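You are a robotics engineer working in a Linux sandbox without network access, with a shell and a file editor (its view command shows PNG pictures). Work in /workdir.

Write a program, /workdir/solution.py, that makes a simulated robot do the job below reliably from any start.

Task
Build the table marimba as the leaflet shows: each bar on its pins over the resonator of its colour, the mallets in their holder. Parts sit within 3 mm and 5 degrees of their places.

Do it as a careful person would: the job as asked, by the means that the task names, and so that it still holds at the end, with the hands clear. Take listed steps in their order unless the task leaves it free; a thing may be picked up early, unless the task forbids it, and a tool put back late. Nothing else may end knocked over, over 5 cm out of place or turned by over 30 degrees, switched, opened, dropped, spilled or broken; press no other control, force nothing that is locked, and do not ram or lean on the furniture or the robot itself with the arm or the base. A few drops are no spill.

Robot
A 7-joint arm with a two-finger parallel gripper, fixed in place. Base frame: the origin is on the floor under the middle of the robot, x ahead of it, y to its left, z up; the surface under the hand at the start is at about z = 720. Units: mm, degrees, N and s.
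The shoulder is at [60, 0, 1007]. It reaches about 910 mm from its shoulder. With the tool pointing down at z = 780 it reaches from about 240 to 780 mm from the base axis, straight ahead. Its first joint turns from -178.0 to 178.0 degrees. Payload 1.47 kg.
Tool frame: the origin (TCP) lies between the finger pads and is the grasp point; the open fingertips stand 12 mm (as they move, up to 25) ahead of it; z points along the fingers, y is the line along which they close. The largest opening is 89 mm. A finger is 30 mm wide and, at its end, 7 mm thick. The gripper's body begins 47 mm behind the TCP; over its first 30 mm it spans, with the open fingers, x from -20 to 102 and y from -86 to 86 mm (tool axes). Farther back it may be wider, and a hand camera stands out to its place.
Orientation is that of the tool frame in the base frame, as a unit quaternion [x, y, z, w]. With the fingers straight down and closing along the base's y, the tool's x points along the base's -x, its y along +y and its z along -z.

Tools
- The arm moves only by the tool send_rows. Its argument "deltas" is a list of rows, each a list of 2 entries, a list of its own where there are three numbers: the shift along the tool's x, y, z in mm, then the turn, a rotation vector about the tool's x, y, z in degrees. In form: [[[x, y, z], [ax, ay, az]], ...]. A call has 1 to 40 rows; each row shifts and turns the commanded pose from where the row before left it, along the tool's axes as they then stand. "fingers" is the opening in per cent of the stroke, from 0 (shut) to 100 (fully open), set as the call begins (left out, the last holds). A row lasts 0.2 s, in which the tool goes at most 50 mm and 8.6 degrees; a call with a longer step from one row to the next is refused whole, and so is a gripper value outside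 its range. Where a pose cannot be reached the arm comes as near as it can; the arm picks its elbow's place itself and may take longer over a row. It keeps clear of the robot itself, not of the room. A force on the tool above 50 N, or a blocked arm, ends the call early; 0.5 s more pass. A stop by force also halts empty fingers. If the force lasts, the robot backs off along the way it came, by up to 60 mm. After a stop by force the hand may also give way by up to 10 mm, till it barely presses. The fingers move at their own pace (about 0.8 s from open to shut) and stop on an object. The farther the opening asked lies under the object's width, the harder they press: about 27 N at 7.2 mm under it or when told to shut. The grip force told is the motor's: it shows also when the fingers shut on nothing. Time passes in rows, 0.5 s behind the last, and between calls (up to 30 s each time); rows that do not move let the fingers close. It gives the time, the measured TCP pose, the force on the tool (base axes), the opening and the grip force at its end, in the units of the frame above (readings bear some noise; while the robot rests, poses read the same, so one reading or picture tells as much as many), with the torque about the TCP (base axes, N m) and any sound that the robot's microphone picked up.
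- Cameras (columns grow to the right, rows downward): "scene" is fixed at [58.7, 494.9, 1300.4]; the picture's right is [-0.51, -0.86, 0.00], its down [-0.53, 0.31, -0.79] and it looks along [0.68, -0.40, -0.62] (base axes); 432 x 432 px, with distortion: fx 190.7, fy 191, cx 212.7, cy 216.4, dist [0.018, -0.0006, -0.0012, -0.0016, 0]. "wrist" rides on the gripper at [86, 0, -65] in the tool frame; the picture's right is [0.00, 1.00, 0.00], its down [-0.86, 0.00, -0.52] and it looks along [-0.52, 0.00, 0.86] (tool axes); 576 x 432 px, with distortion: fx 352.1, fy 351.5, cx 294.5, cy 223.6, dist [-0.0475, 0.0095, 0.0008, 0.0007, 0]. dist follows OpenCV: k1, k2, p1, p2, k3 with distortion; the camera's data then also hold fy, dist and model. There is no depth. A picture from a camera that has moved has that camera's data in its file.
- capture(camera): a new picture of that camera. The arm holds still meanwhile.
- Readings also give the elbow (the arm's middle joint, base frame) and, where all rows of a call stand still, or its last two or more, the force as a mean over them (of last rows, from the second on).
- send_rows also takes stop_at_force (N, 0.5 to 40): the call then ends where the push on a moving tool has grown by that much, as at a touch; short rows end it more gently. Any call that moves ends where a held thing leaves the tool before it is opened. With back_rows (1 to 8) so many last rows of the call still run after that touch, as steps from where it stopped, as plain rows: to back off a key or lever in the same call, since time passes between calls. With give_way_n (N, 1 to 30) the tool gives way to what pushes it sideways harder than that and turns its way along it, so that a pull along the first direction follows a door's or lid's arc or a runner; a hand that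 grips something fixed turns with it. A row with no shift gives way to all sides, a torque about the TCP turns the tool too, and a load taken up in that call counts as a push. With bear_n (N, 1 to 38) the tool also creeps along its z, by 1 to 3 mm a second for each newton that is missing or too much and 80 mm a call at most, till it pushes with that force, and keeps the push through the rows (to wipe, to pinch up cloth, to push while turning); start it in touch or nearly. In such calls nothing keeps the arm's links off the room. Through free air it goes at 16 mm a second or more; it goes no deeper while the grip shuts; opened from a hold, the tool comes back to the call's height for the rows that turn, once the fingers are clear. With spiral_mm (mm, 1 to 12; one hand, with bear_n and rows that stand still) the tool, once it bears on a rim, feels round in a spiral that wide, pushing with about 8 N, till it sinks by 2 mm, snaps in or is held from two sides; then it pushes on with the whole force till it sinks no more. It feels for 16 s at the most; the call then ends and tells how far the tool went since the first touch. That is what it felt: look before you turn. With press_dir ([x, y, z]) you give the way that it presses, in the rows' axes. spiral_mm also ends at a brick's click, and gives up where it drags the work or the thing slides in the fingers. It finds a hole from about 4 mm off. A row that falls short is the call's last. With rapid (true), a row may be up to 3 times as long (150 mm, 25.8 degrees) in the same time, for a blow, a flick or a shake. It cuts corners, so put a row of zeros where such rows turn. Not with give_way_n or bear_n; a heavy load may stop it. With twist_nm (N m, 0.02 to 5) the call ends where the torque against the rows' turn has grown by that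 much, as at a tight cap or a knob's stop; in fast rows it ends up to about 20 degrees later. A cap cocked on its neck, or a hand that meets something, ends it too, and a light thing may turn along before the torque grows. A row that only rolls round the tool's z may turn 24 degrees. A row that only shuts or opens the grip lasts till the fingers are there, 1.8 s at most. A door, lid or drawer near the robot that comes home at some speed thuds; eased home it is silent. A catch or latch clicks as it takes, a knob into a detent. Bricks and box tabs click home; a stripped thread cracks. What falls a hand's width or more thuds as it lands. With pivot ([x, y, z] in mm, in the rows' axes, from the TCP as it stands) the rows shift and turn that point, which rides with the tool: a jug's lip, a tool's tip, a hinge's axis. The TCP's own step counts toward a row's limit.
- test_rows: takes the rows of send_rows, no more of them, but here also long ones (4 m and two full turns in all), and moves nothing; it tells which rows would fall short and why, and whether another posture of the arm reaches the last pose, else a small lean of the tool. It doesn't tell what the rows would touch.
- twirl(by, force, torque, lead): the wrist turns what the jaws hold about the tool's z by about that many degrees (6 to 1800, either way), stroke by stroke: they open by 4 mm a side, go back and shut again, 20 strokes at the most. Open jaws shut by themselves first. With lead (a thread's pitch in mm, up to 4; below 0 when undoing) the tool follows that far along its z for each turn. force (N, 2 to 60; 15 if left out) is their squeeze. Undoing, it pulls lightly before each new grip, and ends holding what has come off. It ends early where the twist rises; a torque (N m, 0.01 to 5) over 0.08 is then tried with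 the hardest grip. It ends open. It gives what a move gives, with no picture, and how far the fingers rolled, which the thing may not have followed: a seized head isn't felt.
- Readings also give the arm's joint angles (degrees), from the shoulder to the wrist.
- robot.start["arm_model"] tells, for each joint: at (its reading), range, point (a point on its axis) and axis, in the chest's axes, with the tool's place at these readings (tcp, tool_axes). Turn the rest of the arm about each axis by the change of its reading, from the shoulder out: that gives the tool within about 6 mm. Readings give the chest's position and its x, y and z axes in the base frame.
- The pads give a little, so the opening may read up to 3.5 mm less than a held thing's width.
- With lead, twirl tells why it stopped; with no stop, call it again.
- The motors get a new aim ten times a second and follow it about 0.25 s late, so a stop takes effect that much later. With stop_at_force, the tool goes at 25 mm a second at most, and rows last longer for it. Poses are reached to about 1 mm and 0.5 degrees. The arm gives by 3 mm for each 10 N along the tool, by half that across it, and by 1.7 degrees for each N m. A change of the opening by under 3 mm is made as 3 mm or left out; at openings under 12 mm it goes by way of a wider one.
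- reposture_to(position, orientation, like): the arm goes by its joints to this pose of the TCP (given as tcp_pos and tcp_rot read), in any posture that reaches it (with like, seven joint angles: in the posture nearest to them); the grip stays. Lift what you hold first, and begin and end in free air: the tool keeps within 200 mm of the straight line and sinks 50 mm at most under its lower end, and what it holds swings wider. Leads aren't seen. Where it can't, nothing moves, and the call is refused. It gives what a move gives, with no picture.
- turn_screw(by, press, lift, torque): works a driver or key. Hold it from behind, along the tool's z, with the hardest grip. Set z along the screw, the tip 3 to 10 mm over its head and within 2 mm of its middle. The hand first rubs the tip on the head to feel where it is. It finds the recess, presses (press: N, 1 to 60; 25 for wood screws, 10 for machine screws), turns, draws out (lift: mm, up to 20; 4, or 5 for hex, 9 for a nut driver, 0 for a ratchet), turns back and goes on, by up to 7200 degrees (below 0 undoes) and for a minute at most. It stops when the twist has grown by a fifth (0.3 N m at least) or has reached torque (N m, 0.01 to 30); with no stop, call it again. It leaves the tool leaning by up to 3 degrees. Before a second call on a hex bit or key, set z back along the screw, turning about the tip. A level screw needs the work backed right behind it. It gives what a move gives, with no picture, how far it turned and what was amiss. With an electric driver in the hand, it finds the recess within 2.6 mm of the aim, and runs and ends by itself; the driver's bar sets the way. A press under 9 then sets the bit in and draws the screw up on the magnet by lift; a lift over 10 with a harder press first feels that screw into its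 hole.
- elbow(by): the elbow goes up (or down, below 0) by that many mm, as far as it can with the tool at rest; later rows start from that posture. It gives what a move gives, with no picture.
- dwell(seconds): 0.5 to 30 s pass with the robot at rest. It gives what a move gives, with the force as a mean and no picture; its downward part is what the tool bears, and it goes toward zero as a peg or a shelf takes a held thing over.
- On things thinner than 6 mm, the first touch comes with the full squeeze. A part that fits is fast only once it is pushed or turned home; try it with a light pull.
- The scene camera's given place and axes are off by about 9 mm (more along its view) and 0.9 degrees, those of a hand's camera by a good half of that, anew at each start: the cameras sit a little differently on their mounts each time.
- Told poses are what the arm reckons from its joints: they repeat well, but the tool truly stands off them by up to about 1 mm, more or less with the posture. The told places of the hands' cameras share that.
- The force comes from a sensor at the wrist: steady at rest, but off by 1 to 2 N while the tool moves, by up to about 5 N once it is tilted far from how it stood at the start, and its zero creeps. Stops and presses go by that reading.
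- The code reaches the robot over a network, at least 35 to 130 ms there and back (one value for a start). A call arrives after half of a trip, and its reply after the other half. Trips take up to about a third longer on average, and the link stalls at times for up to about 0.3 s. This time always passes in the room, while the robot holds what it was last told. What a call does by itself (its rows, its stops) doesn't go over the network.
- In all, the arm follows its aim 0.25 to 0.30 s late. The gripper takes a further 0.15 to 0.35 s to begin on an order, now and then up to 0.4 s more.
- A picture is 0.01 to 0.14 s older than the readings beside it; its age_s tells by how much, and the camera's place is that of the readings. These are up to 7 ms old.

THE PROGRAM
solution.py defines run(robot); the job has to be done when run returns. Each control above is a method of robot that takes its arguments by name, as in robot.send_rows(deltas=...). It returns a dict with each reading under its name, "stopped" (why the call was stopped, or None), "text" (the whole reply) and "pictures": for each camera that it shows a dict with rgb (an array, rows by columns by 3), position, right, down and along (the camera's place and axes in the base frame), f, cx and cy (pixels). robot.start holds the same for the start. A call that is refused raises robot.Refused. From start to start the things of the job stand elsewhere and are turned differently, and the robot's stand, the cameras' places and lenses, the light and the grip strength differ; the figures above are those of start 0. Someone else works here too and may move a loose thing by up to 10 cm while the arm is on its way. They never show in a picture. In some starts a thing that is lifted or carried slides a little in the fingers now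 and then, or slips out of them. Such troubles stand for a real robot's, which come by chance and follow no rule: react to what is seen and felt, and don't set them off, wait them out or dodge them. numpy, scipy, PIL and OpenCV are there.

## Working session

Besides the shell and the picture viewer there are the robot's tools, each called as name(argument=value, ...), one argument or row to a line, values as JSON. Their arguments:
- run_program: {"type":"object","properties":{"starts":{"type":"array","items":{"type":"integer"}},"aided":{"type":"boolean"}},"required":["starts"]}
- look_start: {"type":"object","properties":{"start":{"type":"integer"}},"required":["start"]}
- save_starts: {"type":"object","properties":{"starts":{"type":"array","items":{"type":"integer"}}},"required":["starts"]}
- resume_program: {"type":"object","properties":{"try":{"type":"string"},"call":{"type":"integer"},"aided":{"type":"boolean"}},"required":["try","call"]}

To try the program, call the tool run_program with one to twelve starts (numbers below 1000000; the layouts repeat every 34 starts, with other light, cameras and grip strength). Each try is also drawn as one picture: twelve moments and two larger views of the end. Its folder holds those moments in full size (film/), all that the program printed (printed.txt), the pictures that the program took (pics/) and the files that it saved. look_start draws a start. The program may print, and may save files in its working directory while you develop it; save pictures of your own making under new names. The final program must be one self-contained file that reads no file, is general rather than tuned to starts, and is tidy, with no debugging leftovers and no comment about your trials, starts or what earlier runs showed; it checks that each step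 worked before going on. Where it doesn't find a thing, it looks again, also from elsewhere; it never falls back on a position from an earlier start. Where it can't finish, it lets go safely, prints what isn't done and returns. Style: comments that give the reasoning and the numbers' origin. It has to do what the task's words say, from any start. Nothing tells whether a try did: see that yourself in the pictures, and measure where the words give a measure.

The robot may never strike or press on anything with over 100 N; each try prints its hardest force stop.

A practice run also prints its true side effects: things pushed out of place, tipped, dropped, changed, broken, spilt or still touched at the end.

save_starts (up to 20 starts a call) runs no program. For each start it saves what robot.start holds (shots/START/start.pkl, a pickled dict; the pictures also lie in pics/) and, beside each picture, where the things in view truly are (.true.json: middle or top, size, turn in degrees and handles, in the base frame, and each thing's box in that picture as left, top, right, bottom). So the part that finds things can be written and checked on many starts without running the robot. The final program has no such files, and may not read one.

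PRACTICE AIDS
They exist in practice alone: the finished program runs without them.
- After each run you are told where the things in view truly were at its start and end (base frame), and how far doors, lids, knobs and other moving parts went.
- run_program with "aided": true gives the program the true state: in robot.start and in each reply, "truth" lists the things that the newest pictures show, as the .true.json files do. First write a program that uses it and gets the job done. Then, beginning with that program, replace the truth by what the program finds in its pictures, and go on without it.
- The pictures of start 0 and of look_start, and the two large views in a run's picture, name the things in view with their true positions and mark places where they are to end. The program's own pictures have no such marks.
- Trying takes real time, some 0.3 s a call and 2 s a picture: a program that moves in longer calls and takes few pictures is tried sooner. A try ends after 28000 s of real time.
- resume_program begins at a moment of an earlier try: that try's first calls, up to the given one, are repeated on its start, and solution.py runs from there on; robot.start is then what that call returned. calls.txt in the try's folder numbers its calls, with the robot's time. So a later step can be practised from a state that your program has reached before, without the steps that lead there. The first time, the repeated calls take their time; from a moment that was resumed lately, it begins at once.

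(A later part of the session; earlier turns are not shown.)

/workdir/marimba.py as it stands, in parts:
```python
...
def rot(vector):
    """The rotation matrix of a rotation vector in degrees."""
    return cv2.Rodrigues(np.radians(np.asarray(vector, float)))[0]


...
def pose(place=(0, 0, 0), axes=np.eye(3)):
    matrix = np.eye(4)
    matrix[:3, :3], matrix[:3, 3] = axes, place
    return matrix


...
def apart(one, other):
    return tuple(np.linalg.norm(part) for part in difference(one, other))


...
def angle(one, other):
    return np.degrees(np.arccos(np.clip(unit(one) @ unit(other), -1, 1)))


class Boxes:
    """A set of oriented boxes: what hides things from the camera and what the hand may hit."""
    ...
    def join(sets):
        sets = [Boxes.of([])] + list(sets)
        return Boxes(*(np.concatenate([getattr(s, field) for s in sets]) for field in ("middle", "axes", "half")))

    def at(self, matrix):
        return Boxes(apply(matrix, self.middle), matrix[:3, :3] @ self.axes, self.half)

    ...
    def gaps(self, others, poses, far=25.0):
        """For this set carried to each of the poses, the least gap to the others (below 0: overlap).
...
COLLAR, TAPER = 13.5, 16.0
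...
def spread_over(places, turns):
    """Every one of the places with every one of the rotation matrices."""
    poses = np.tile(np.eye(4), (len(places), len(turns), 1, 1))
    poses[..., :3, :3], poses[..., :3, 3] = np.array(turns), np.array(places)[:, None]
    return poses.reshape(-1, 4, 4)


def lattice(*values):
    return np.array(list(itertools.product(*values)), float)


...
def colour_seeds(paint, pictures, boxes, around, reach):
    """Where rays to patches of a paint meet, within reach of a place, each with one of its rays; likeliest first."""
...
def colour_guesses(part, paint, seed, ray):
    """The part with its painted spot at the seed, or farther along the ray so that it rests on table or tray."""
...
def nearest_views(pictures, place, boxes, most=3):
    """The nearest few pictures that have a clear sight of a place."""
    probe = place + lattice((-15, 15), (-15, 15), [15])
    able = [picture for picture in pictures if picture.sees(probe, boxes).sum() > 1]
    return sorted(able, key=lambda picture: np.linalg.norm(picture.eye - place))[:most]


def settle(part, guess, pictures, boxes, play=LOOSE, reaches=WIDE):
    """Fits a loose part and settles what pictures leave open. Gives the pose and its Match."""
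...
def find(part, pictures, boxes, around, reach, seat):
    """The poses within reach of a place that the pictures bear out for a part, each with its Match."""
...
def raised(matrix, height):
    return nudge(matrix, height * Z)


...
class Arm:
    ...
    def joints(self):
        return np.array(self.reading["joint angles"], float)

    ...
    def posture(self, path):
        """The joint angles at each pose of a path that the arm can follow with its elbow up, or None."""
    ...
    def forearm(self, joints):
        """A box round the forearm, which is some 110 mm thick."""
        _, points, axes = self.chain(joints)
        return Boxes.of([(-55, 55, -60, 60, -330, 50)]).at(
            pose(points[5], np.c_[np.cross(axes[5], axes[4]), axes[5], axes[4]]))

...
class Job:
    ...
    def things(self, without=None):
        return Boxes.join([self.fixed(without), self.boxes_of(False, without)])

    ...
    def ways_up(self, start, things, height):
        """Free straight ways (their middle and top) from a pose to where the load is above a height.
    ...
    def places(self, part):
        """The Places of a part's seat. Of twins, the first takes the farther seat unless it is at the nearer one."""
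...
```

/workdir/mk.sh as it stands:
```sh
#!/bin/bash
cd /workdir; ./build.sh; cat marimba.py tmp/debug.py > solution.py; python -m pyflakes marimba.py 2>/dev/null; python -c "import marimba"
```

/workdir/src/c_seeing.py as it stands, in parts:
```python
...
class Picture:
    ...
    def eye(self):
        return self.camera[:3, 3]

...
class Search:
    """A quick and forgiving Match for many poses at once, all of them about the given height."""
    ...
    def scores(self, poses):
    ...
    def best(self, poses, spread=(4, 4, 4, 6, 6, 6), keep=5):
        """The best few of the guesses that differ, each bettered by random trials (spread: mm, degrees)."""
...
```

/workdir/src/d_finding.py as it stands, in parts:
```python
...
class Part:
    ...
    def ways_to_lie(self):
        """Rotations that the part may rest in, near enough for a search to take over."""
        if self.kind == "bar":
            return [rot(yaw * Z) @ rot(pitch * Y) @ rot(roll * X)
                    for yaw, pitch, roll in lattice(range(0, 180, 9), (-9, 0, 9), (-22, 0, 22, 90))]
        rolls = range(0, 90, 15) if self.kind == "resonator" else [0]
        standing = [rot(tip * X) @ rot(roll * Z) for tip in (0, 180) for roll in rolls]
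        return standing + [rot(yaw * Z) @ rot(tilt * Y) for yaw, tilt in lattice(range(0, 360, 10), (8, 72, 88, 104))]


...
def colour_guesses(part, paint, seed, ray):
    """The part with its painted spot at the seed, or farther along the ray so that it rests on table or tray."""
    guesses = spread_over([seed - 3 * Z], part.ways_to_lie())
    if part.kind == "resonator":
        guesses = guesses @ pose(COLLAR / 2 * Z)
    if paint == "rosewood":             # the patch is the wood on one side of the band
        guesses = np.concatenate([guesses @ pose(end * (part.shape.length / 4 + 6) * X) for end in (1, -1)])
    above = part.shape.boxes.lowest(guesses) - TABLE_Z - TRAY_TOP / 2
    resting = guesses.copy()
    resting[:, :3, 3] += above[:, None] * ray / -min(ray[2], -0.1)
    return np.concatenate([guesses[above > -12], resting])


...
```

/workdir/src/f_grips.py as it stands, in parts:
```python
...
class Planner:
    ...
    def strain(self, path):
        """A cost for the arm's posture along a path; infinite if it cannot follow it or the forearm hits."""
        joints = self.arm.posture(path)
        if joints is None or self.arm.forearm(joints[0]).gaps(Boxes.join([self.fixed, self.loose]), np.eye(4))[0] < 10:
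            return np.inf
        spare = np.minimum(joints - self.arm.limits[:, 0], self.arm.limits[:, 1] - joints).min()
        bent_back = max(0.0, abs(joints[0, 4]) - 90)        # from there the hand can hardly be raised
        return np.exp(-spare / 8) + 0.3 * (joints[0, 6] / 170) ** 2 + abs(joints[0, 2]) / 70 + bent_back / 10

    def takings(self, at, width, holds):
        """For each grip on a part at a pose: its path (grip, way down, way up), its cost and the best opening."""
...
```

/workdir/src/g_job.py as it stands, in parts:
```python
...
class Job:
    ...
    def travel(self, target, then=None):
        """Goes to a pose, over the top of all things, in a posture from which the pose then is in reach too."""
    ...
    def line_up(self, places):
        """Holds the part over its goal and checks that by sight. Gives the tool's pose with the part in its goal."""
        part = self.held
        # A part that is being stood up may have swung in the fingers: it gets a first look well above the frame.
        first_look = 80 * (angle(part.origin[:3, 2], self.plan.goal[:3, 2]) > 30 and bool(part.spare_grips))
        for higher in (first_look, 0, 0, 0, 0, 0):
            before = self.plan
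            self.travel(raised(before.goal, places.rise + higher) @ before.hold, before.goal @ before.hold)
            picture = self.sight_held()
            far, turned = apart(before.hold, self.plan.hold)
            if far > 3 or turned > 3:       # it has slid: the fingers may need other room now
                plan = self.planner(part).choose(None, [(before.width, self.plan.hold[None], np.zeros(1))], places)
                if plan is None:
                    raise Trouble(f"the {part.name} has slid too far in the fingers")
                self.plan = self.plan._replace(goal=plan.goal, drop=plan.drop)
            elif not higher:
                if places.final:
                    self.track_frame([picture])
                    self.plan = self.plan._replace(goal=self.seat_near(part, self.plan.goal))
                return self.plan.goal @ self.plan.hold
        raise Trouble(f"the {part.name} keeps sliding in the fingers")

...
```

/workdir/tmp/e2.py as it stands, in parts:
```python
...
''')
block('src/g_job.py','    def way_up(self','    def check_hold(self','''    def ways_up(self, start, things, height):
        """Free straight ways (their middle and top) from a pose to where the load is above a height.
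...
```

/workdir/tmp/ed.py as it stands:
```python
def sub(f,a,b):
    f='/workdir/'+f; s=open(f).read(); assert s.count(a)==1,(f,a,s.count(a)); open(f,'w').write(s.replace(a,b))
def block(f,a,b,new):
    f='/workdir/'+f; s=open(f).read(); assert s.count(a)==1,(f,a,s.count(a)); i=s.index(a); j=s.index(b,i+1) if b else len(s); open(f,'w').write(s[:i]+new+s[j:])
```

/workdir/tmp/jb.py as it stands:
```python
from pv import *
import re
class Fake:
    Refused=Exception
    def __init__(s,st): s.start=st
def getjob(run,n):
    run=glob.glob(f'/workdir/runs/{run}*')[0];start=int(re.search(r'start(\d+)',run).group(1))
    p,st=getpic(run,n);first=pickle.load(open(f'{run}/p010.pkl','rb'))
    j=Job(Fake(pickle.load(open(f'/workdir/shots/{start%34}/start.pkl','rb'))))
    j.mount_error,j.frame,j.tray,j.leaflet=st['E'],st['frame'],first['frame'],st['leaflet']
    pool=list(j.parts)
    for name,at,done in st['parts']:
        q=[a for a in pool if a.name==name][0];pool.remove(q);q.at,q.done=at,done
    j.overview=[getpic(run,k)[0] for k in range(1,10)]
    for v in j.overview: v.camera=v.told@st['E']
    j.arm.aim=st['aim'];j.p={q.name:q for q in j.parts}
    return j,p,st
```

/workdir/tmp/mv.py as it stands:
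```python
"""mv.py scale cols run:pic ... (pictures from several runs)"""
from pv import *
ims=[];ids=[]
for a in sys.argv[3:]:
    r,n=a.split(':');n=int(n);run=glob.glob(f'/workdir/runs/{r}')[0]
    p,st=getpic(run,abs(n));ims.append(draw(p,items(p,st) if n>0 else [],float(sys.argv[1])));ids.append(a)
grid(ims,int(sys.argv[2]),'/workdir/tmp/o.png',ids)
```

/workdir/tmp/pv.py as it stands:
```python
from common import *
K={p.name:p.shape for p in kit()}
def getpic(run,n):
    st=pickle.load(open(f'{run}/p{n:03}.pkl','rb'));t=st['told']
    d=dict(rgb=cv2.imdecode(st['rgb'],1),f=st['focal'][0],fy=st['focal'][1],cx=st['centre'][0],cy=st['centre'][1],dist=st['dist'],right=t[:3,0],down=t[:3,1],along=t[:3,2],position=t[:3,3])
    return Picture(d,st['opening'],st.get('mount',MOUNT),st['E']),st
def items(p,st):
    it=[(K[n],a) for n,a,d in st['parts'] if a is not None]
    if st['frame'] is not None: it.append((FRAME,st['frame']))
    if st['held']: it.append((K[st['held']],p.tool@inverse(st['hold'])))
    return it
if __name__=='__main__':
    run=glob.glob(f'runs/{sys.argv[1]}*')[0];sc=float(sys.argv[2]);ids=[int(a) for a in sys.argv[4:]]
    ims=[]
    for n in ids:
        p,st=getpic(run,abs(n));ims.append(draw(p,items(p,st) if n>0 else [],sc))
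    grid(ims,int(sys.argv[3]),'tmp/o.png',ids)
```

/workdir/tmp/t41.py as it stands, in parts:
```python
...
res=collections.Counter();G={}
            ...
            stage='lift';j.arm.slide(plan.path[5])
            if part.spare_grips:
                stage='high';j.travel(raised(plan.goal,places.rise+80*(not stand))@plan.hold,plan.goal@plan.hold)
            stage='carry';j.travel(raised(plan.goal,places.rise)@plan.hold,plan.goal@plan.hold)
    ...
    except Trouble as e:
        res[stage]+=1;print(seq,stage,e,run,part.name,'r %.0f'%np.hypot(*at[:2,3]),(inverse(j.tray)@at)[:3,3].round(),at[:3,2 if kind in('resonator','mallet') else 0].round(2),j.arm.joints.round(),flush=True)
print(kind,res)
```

```bash
cd /workdir; sed 's/  */ /g' runs/025_start6/log.txt | cut -c1-130 | awk '/^\[161\] TEAL/,/^\[560\]/' | grep -v "sits\|held\|lowered\|approach\|took" | sed 's/ lag.*//' | tr '\n' ';' | cut -c1-3000
```

```text
[161] TEAL RESONATOR [554. 220. 803.] cost 1.6 w32/46 tilt 0/0 drop 0 final True hold [ 0. 0. 15.92];[168] pic 20;[168] located; missing ['green resonator'];[178] ! travel the teal resonator slipped out of the fingers;[178] ! line_up the teal resonator slipped out of the fingers;[178] ! put the teal resonator slipped out of the fingers;[178] BLUE RESONATOR [ 490. -350. 795.] cost 1.5 w32/46 tilt 0/0 drop 0 final True hold [ 0. 0. 15.92];[186] pic 21;[186] located; missing ['green resonator', 'teal resonator'];[199] pic 22;[208] pic 23;[208] PURPLE RESONATOR [491. 314. 787.] cost 1.5 w32/46 tilt 0/0 drop 0 final True hold [ 0. 0. 15.92];[216] pic 24;[216] located; missing ['green resonator', 'teal resonator'];[229] pic 25;[237] pic 26;[241] pic 27;[245] pic 28;[249] pic 29;[253] pic 30;[258] pic 31;[258] located; missing ['teal resonator'];[258] GREEN RESONATOR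 [ 505. -417. 781.] cost 1.7 w26/40 tilt 9/17 drop 0 final False hold [-23.7 0. -37.88];[266] pic 32;[266] located; missing ['teal resonator'];[266] GREEN RESONATOR [ 505. -418. 782.] cost 1.8 w26/40 tilt 17/17 drop 0 final False hold [-20.45 0. -32.01];[269] pic 33;[269] located; missing ['teal resonator'];[282] pic 34;[284] pic 35;[292] pic 36;[292] located; missing ['teal resonator'];[292] GREEN RESONATOR [ 335. -534. 738.] cost 6.4 w32/46 tilt 37/50 drop 0 final True hold [-14.59 0. 15.38];[302] pic 37;[302] located; missing ['teal resonator'];[315] pic 38;[317] pic 39;[318] pic 40;[327] pic 41;[329] pic 42;[334] pic 43;[334] located; missing ['teal resonator'];[340] pic 44;[343] pic 45;[344] pic 46;[347] pic 47;[347] ! travel there is no free way;[347] ! travel there is no free way;[347] ! travel there is no free way;[350] pic 48;[354] pic 49;[356] pic 50;[359] pic 51;[359] located; missing ['teal resonator'];[368] pic 52;[371] pic 53;[374] pic 54;[374] ! travel there is no free way;[380] pic 55;[380] ! travel there is no free way;[380] ! travel there is no free way;[380] ! travel there is no free way;[388] pic 56;[391] pic 57;[393] pic 58;[396] pic 59;[396] located; missing ['teal resonator'];[406] pic 60;[409] pic 61;[412] pic 62;[415] pic 63;[415] ! travel there is no free way;[415] ! travel there is no free way;[421] pic 64;[423] pic 65;[425] pic 66;[429] pic 67;[429] located; missing ['teal resonator'];[429] ! look_for the teal resonator is not to be seen;[436] pic 68;[439] pic 69;[444] pic 70;[447] pic 71;[452] pic 72;[452] located; missing ['teal resonator'];[458] pic 73;[461] pic 74;[463] pic 75;[466] pic 76;[466] ! travel there is no free way;[466] ! travel there is no free way;[466] ! travel there is no free way;[469] pic 77;[473] pic 78;[476] pic 79;[479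] pic 80;[479] located; missing [];[479] TEAL RESONATOR [553. 305. 730.] cost 5.2 w26/40 tilt 60/34 drop 0 final False hold [-21.84 0. -55.11];[489] pic 81;[503] pic 82;[505] pic 83;[514] pic 84;[514] TEAL RESONATOR [424. 445. 739.] cost 9.7 w32/39 tilt 46/40 drop 10 final True hold [-21.38 0. 8.59];[521] pic 85;[534] pic 86;[
```

```bash
cd /workdir; export OMP_NUM_THREADS=1 OPENBLAS_NUM_THREADS=1; python tmp/mv.py 0.75 3 025_start6:-42 025_start6:-43 025_start6:-44 025_start6:-45 025_start6:-73 025_start6:81; cat tmp/o1.txt | tail -5
```

```text
() plan the hand finds no room to take the red resonator 025_start24 red resonator r 894 [241. 258.  17.] [0.89 0.45 0.03] [  0. -10.   0.  90.   0.  80.   0.]
() plan the hand finds no room to take the yellow resonator 025_start24 yellow resonator r 843 [138. 393.  26.] [ 0.9  -0.43  0.03] [  0. -10.   0.  90.   0.  80.   0.]
() plan the hand finds no room to take the green resonator 025_start24 green resonator r 807 [  72. -372.   26.] [-0.92 -0.39  0.03] [  0. -10.   0.  90.   0.  80.   0.]
() plan the hand finds no room to take the yellow resonator 025_start24 yellow resonator r 867 [ 90. 525.  17.] [-0.91  0.41  0.03] [  0. -10.   0.  90.   0.  80.   0.]
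() plan the hand finds no room to take the blue resonator 019_start2 blue resonator r 809 [  64. -511.   17.] [-0.49 -0.87  0.03] [  0. -10.   0.  90.   0.  80.   0.]
```

View /workdir/tmp/o.png

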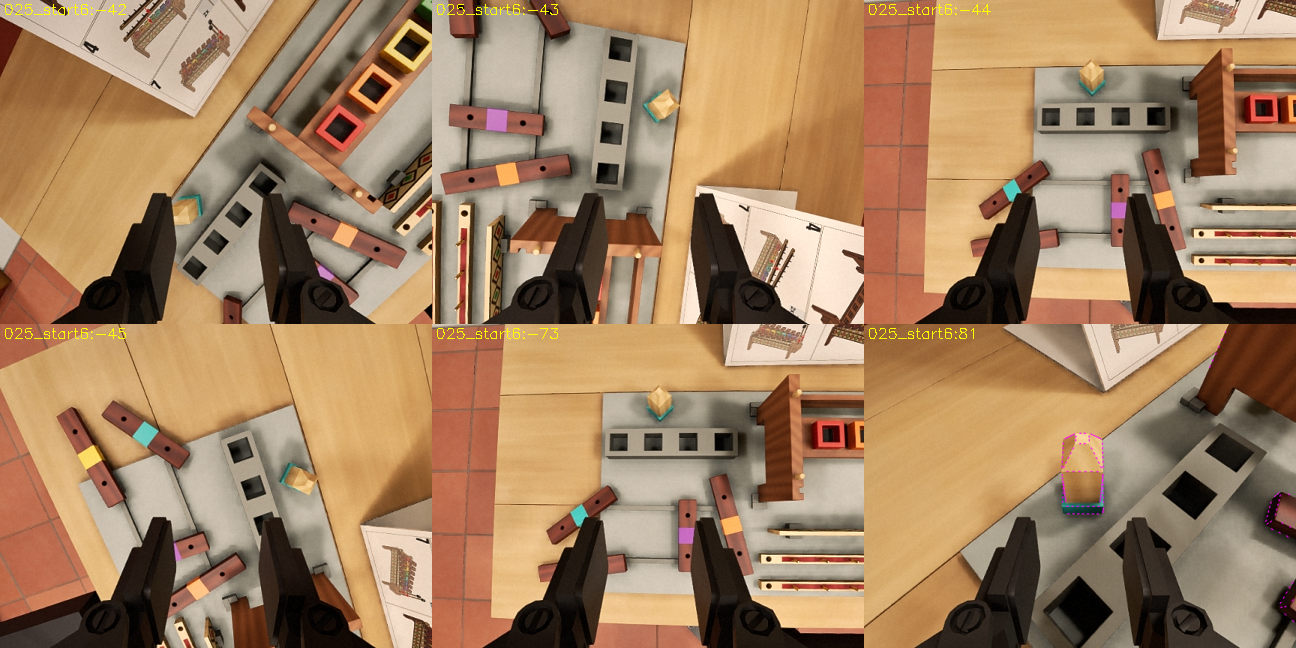

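```bash
cd /workdir/tmp; export OMP_NUM_THREADS=1 OPENBLAS_NUM_THREADS=1; cat > t42.py <<'EOF'
from jb import *
j,p,st=getjob('025_start6',44)
true=[a for n,a,d in getpic('025_start6',82)[1]['parts'] if n=='teal resonator']
_,s81=getpic('025_start6',81);true=[a for n,a,d in s81['parts'] if n=='teal resonator'][0];print(true.round(2))
part=j.p['teal resonator'];things=j.things()
for r in ((42,44),(44,52),(52,60),(60,68),(71,73),(73,81)):
    pics=[getpic('025_start6',k)[0] for k in range(*r)]
    seeds=colour_seeds('teal',pics,things,true[:3,3],750)
    print(r,[s.round() for s,_ in seeds])
    views=nearest_views(pics,true[:3,3],things,4);at,m=settle(part,true,views,things);print('  true',len(views),round(m.edges,2),round(m.paint,2),m.count,m.good)
    for s,ray in seeds:
        if np.linalg.norm(s-true[:3,3])<40:
            g=colour_guesses(part,'teal',s,ray);v=nearest_views(pics,s,things)
            S=Search(part.shape,v,things,np.median(g[:,2,3]));b=S.best(g,(4,4,4,6,6,6),3)
            print('   ',[(np.round(apart(x,true)[0]),x[2,2].round(2),round(sc,2)) for x,sc in zip(*b)],'true score',S.scores(true[None]))
    print('  find',[(apart(a,true)[0].round(),round(m.score,2)) for a,m in find(part,pics,things,true[:3,3],750,np.eye(4))])
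EOF
python t42.py; sed -n '/def best/,/^def lattice/p' ../src/c_seeing.py | head -40; tail -3 o1.txt
```

```text
    def best(self, poses, spread=(4, 4, 4, 6, 6, 6), keep=5):
        """The best few of the guesses that differ, each bettered by random trials (spread: mm, degrees)."""
        corners = apply(poses, self.shape.corners)
        scores, chosen = self.scores(poses), []
        while len(chosen) < keep and scores.max() > 0:
            chosen.append(scores.argmax())
            scores[np.linalg.norm(corners - corners[chosen[-1]], axis=2).max(1) < 15] = 0
        poses, random = poses[chosen or [0]], np.random.default_rng(0)
        for scale in (1, 1, 0.6, 0.35):
            steps = random.normal(size=(60, 6)) * spread * scale
            steps[0] = 0
            trials = np.repeat(poses[:, None], len(steps), 1)
            trials[..., :3, :3] = Rotation.from_rotvec(steps[:, 3:], degrees=True).as_matrix() @ trials[..., :3, :3]
            trials[..., :3, 3] += steps[:, :3]
            scores = self.scores(trials.reshape(-1, 4, 4)).reshape(len(poses), -1)
            poses = trials[np.arange(len(poses)), scores.argmax(1)]
        return poses[np.argsort(-scores.max(1))], -np.sort(-scores.max(1))


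def spread_over(places, turns):
    """Every one of the places with every one of the rotation matrices."""
    poses = np.tile(np.eye(4), (len(places), len(turns), 1, 1))
    poses[..., :3, :3], poses[..., :3, 3] = np.array(turns), np.array(places)[:, None]
    return poses.reshape(-1, 4, 4)


def lattice(*values):
() plan the hand finds no room to take the yellow resonator 025_start24 yellow resonator r 903 [193. 418.  17.] [ 0.09 -1.    0.03] [  0. -10.   0.  90.   0.  80.   0.]
() plan the hand finds no room to take the green resonator 025_start24 green resonator r 681 [  39. -121.   26.] [0.94 0.34 0.03] [  0. -10.   0.  90.   0.  80.   0.]
() plan the hand finds no room to take the purple resonator 019_start7 purple resonator r 894 [204. 452.  16.] [0.71 0.7  0.03] [  0. -10.   0.  90.   0.  80.   0.]Traceback (most recent call last):
  File "/workdir/tmp/t42.py", line 3, in <module>
    true=[a for n,a,d in getpic('025_start6',82)[1]['parts'] if n=='teal resonator']
                         ~~~~~~^^^^^^^^^^^^^^^^^
  File "/workdir/tmp/pv.py", line 4, in getpic
    st=pickle.load(open(f'{run}/p{n:03}.pkl','rb'));t=st['told']
                   ~~~~^^^^^^^^^^^^^^^^^^^^^^^^^^^
FileNotFoundError: [Errno 2] No such file or directory: '025_start6/p082.pkl'
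```

```bash
cd /workdir/tmp; export OMP_NUM_THREADS=1 OPENBLAS_NUM_THREADS=1; sed -i "s#getpic('025_start6'#getpic('/workdir/runs/025_start6'#g" t42.py; python t42.py
```

```text
[[  0.71  -0.7   -0.   553.24]
 [ -0.7   -0.71   0.   304.67]
 [ -0.     0.    -1.   730.44]
 [  0.     0.     0.     1.  ]]
(42, 44) []
  true 2 0.92 1.0 165 True
  find []
(44, 52) [array([373., 435., 741.]), array([840., -78., 726.]), array([551., 310., 726.])]
  true 3 0.79 1.0 327 True
    [(np.float64(17.0), np.float64(-0.48), np.float64(1.1)), (np.float64(27.0), np.float64(-0.12), np.float64(1.09)), (np.float64(24.0), np.float64(-0.01), np.float64(1.0))] true score [1.51]
  find []
(52, 60) [array([373., 435., 741.]), array([550., 307., 726.])]
  true 3 0.88 0.9 286 True
    [(np.float64(27.0), np.float64(-0.54), np.float64(1.2)), (np.float64(45.0), np.float64(0.32), np.float64(1.09)), (np.float64(35.0), np.float64(0.29), np.float64(0.99))] true score [1.5]
  find []
(60, 68) [array([ 675., -147.,  741.]), array([368., 437., 726.]), array([815., -78., 726.])]
  true 2 0.93 0.2 193 True
  find []
(71, 73) []
  true 2 0.92 1.0 164 True
  find []
(73, 81) [array([373., 436., 741.]), array([842., -78., 726.]), array([554., 314., 726.])]
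  true 3 0.76 1.0 323 True
    [(np.float64(2.0), np.float64(-1.0), np.float64(1.5)), (np.float64(17.0), np.float64(-0.58), np.float64(1.14)), (np.float64(21.0), np.float64(-0.27), np.float64(1.06))] true score [1.51]
  find [(np.float64(0.0), np.float64(1.18))]
```

```bash
cd /workdir/tmp; export OMP_NUM_THREADS=1 OPENBLAS_NUM_THREADS=1; tail -1 o1.txt; cat > e3.py <<'EOF'
from ed import *
sub('src/d_finding.py','''    if part.kind == "resonator":
        guesses = guesses @ pose(COLLAR / 2 * Z)
''','''    if part.kind == "resonator":        # upside down, its tube hides most of the collar: the patch is off its middle
        upturned = spread_over(seed + lattice(range(-12, 13, 4), range(-12, 13, 4), [0]),
                               [rot(180 * X) @ rot(roll * Z) for roll in range(0, 90, 15)])
        guesses = np.concatenate([guesses, upturned]) @ pose(COLLAR / 2 * Z)
''')
sub('src/d_finding.py','''        standing = [rot(tip * X) @ rot(roll * Z) for tip in (0, 180) for roll in rolls]
        return standing + [''','''        standing = [rot(tip * X) @ rot(roll * Z) for tip in (0, 180) for roll in rolls]
        return standing + [''')
EOF
python e3.py; ../mk.sh; python t42.py | grep find
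python - <<'EOF'
s=open('t41.py').read()
s=s.replace("        res[stage]+=1;print(","""        if 'free way' in str(e):
            tgt,then=(plan.path[3],plan.path[0]) if stage=='to' else (raised(plan.goal,places.rise+80*(stage=='high'))@plan.hold,plan.goal@plan.hold)
            print('   target',tgt[:3,3].round(),tgt[:3,2].round(2),'post',j.arm.posture([then]),j.arm.posture([then,tgt]) is not None,[(w[-1][:3,3].round(),j.arm.posture([then,tgt]+w) is not None) for w in j.ways_up(tgt,j.things(),925)])
        res[stage]+=1;print(""")
s=s.replace("    try:\n        seq=()","    if len(sys.argv)>4 and round(np.hypot(*at[:2,3])) not in (872,759,875): continue\n    try:\n        seq=()")
open('t41.py','w').write(s)
EOF
timeout 400 python t41.py 1 resonator 60 x
```

```text
resonator Counter({1: 32, 2: 30, 'plan': 16, 'to': 2, 3: 2, 'high': 1})
  find []
  find [(np.float64(0.0), np.float64(1.2)), (np.float64(0.0), np.float64(1.19))]
  find [(np.float64(1.0), np.float64(1.24)), (np.float64(1.0), np.float64(1.24)), (np.float64(1.0), np.float64(1.24))]
  find []
  find []
  find [(np.float64(0.0), np.float64(1.16)), (np.float64(0.0), np.float64(1.16))]
   target [353. 433. 803.] [ 0.47  0.57 -0.68] post [[  18.68   38.36   35.    119.66 -150.59   24.08  134.97]] True [(array([353., 433., 951.]), False), (array([353., 433., 951.]), False), (array([321., 394., 951.]), False), (array([353., 433., 951.]), False), (array([290., 355., 951.]), False), (array([321., 394., 951.]), False), (array([252., 309., 951.]), False), (array([391., 479., 951.]), False)]
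(26, 26, 32) to there is no free way 025_start24 orange resonator r 872 [ 139. -388.   26.] [ 0.66 -0.75  0.03] [55. 45.  0. 75.  0. 63.  4.]
   target [575. 486. 881.] [ 0.01 -0.07 -1.  ] post [[ 44.34  70.23   0.    40.14  -3.43  71.88 125.34]] False [(array([575., 486., 967.]), False), (array([575., 486., 967.]), False), (array([537., 454., 967.]), False), (array([575., 486., 967.]), False), (array([499., 421., 967.]), False), (array([537., 454., 967.]), False), (array([453., 383., 967.]), False), (array([621., 525., 967.]), False)]
(32,) high there is no free way 025_start24 teal resonator r 759 [111. 221.  26.] [0.99 0.16 0.03] [15. 56.  0. 58. -0. 64.  6.]
   target [355. 436. 808.] [ 0.47  0.57 -0.67] post [[  18.78   38.13   35.    118.97 -149.95   23.52  134.41]] True [(array([355., 436., 951.]), False), (array([355., 436., 951.]), False), (array([324., 398., 951.]), False), (array([355., 436., 951.]), False), (array([292., 359., 951.]), False), (array([324., 398., 951.]), False), (array([254., 312., 951.]), False), (array([393., 483., 951.]), False)]
(26, 26, 32) to there is no free way 025_start24 red resonator r 875 [209. 301.  17.] [ 0.98 -0.2   0.03] [55. 46.  0. 74.  0. 63.  4.]
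resonator Counter({'to': 2, 'high': 1, 1: 1})
```

```bash
cd /workdir/tmp; export OMP_NUM_THREADS=1 OPENBLAS_NUM_THREADS=1; grep -n "upturned" ../src/d_finding.py | head -2; cat > e4.py <<'EOF'
from ed import *
sub('src/f_grips.py','''        if joints is None or self.arm.forearm(joints[0]).gaps(Boxes.join([self.fixed, self.loose]), np.eye(4))[0] < 10:
            return np.inf
        spare = np.minimum(joints - self.arm.limits[:, 0], self.arm.limits[:, 1] - joints).min()
        bent_back = max(0.0, abs(joints[0, 4]) - 90)        # from there the hand can hardly be raised
        return''','''        if joints is None or self.arm.forearm(joints[0]).gaps(Boxes.join([self.fixed, self.loose]), np.eye(4))[0] < 10:
            return np.inf
        bent_back = max(0.0, abs(joints[0, 4]) - 90)        # with its wrist bent back, the arm can hardly raise the hand
        if bent_back and self.arm.posture([path[0], raised(path[-1], 75), raised(path[-1], 150)]) is None:
            return np.inf
        spare = np.minimum(joints - self.arm.limits[:, 0], self.arm.limits[:, 1] - joints).min()
        return''')
sub('src/g_job.py','''        first_look = 80 * (angle(part.origin[:3, 2], self.plan.goal[:3, 2]) > 30 and bool(part.spare_grips))
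        for higher in (first_look, 0, 0, 0, 0, 0):''','''        stood_up = places.final and part.kind in ("resonator", "mallet") and angle(part.origin[:3, 2], Z) > 30
        high = [raised(self.plan.goal, up) @ self.plan.hold for up in (0, places.rise + 80)]
        for higher in (80 * (stood_up and self.arm.posture(high) is not None), 0, 0, 0, 0, 0):''')
s=open('t41.py').read()
s=s.replace("""            if part.spare_grips:
                stage='high';j.travel(raised(plan.goal,places.rise+80*(not stand))@plan.hold,plan.goal@plan.hold)""","""            if part.spare_grips and places.final and not stand and j.arm.posture([raised(plan.goal,u)@plan.hold for u in (0,places.rise+80)]) is not None:
                stage='high';j.travel(raised(plan.goal,places.rise+80)@plan.hold,plan.goal@plan.hold)""")
open('t41.py','w').write(s)
EOF
python e4.py; ../mk.sh; (timeout 540 python t41.py 5 resonator 70 > o1.txt 2>&1 &); timeout 540 python t41.py 1 resonator 60 x; sleep 100; cat o1.txt | cut -c1-200
```

```text
76:        upturned = spread_over(seed + lattice(range(-12, 13, 4), range(-12, 13, 4), [0]),
78:        guesses = np.concatenate([guesses, upturned]) @ pose(COLLAR / 2 * Z)
resonator Counter({3: 2, 2: 1, 1: 1})
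() plan the hand finds no room to take the orange resonator 025_start24 orange resonator r 640 [ -38. -221.   26.] [-0.06 -1.    0.03] [  0. -10.   0.  90.   0.  80.   0.]
() plan the hand finds no room to take the purple resonator 019_start7 purple resonator r 852 [137. 472.  16.] [ 0.98 -0.18  0.03] [  0. -10.   0.  90.   0.  80.   0.]
() plan the hand finds no room to take the yellow resonator 025_start24 yellow resonator r 922 [138. 553.  17.] [-0.06  1.    0.03] [  0. -10.   0.  90.   0.  80.   0.]
() plan the hand finds no room to take the yellow resonator 019_start12 yellow resonator r 802 [136. 406.  17.] [ 0.24 -0.97  0.03] [  0. -10.   0.  90.   0.  80.   0.]
() plan the hand finds no room to take the teal resonator 025_start24 teal resonator r 658 [ 21. 159.  26.] [ 0.62 -0.78  0.03] [  0. -10.   0.  90.   0.  80.   0.]
() plan the hand finds no room to take the orange resonator 025_start24 orange resonator r 689 [ 53. -87.  26.] [ 0.99 -0.13  0.03] [  0. -10.   0.  90.   0.  80.   0.]
() plan the hand finds no room to take the purple resonator 019_start2 purple resonator r 835 [155. 389.  17.] [0.39 0.92 0.03] [  0. -10.   0.  90.   0.  80.   0.]
resonator Counter({1: 29, 2: 26, 'plan': 7})
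```

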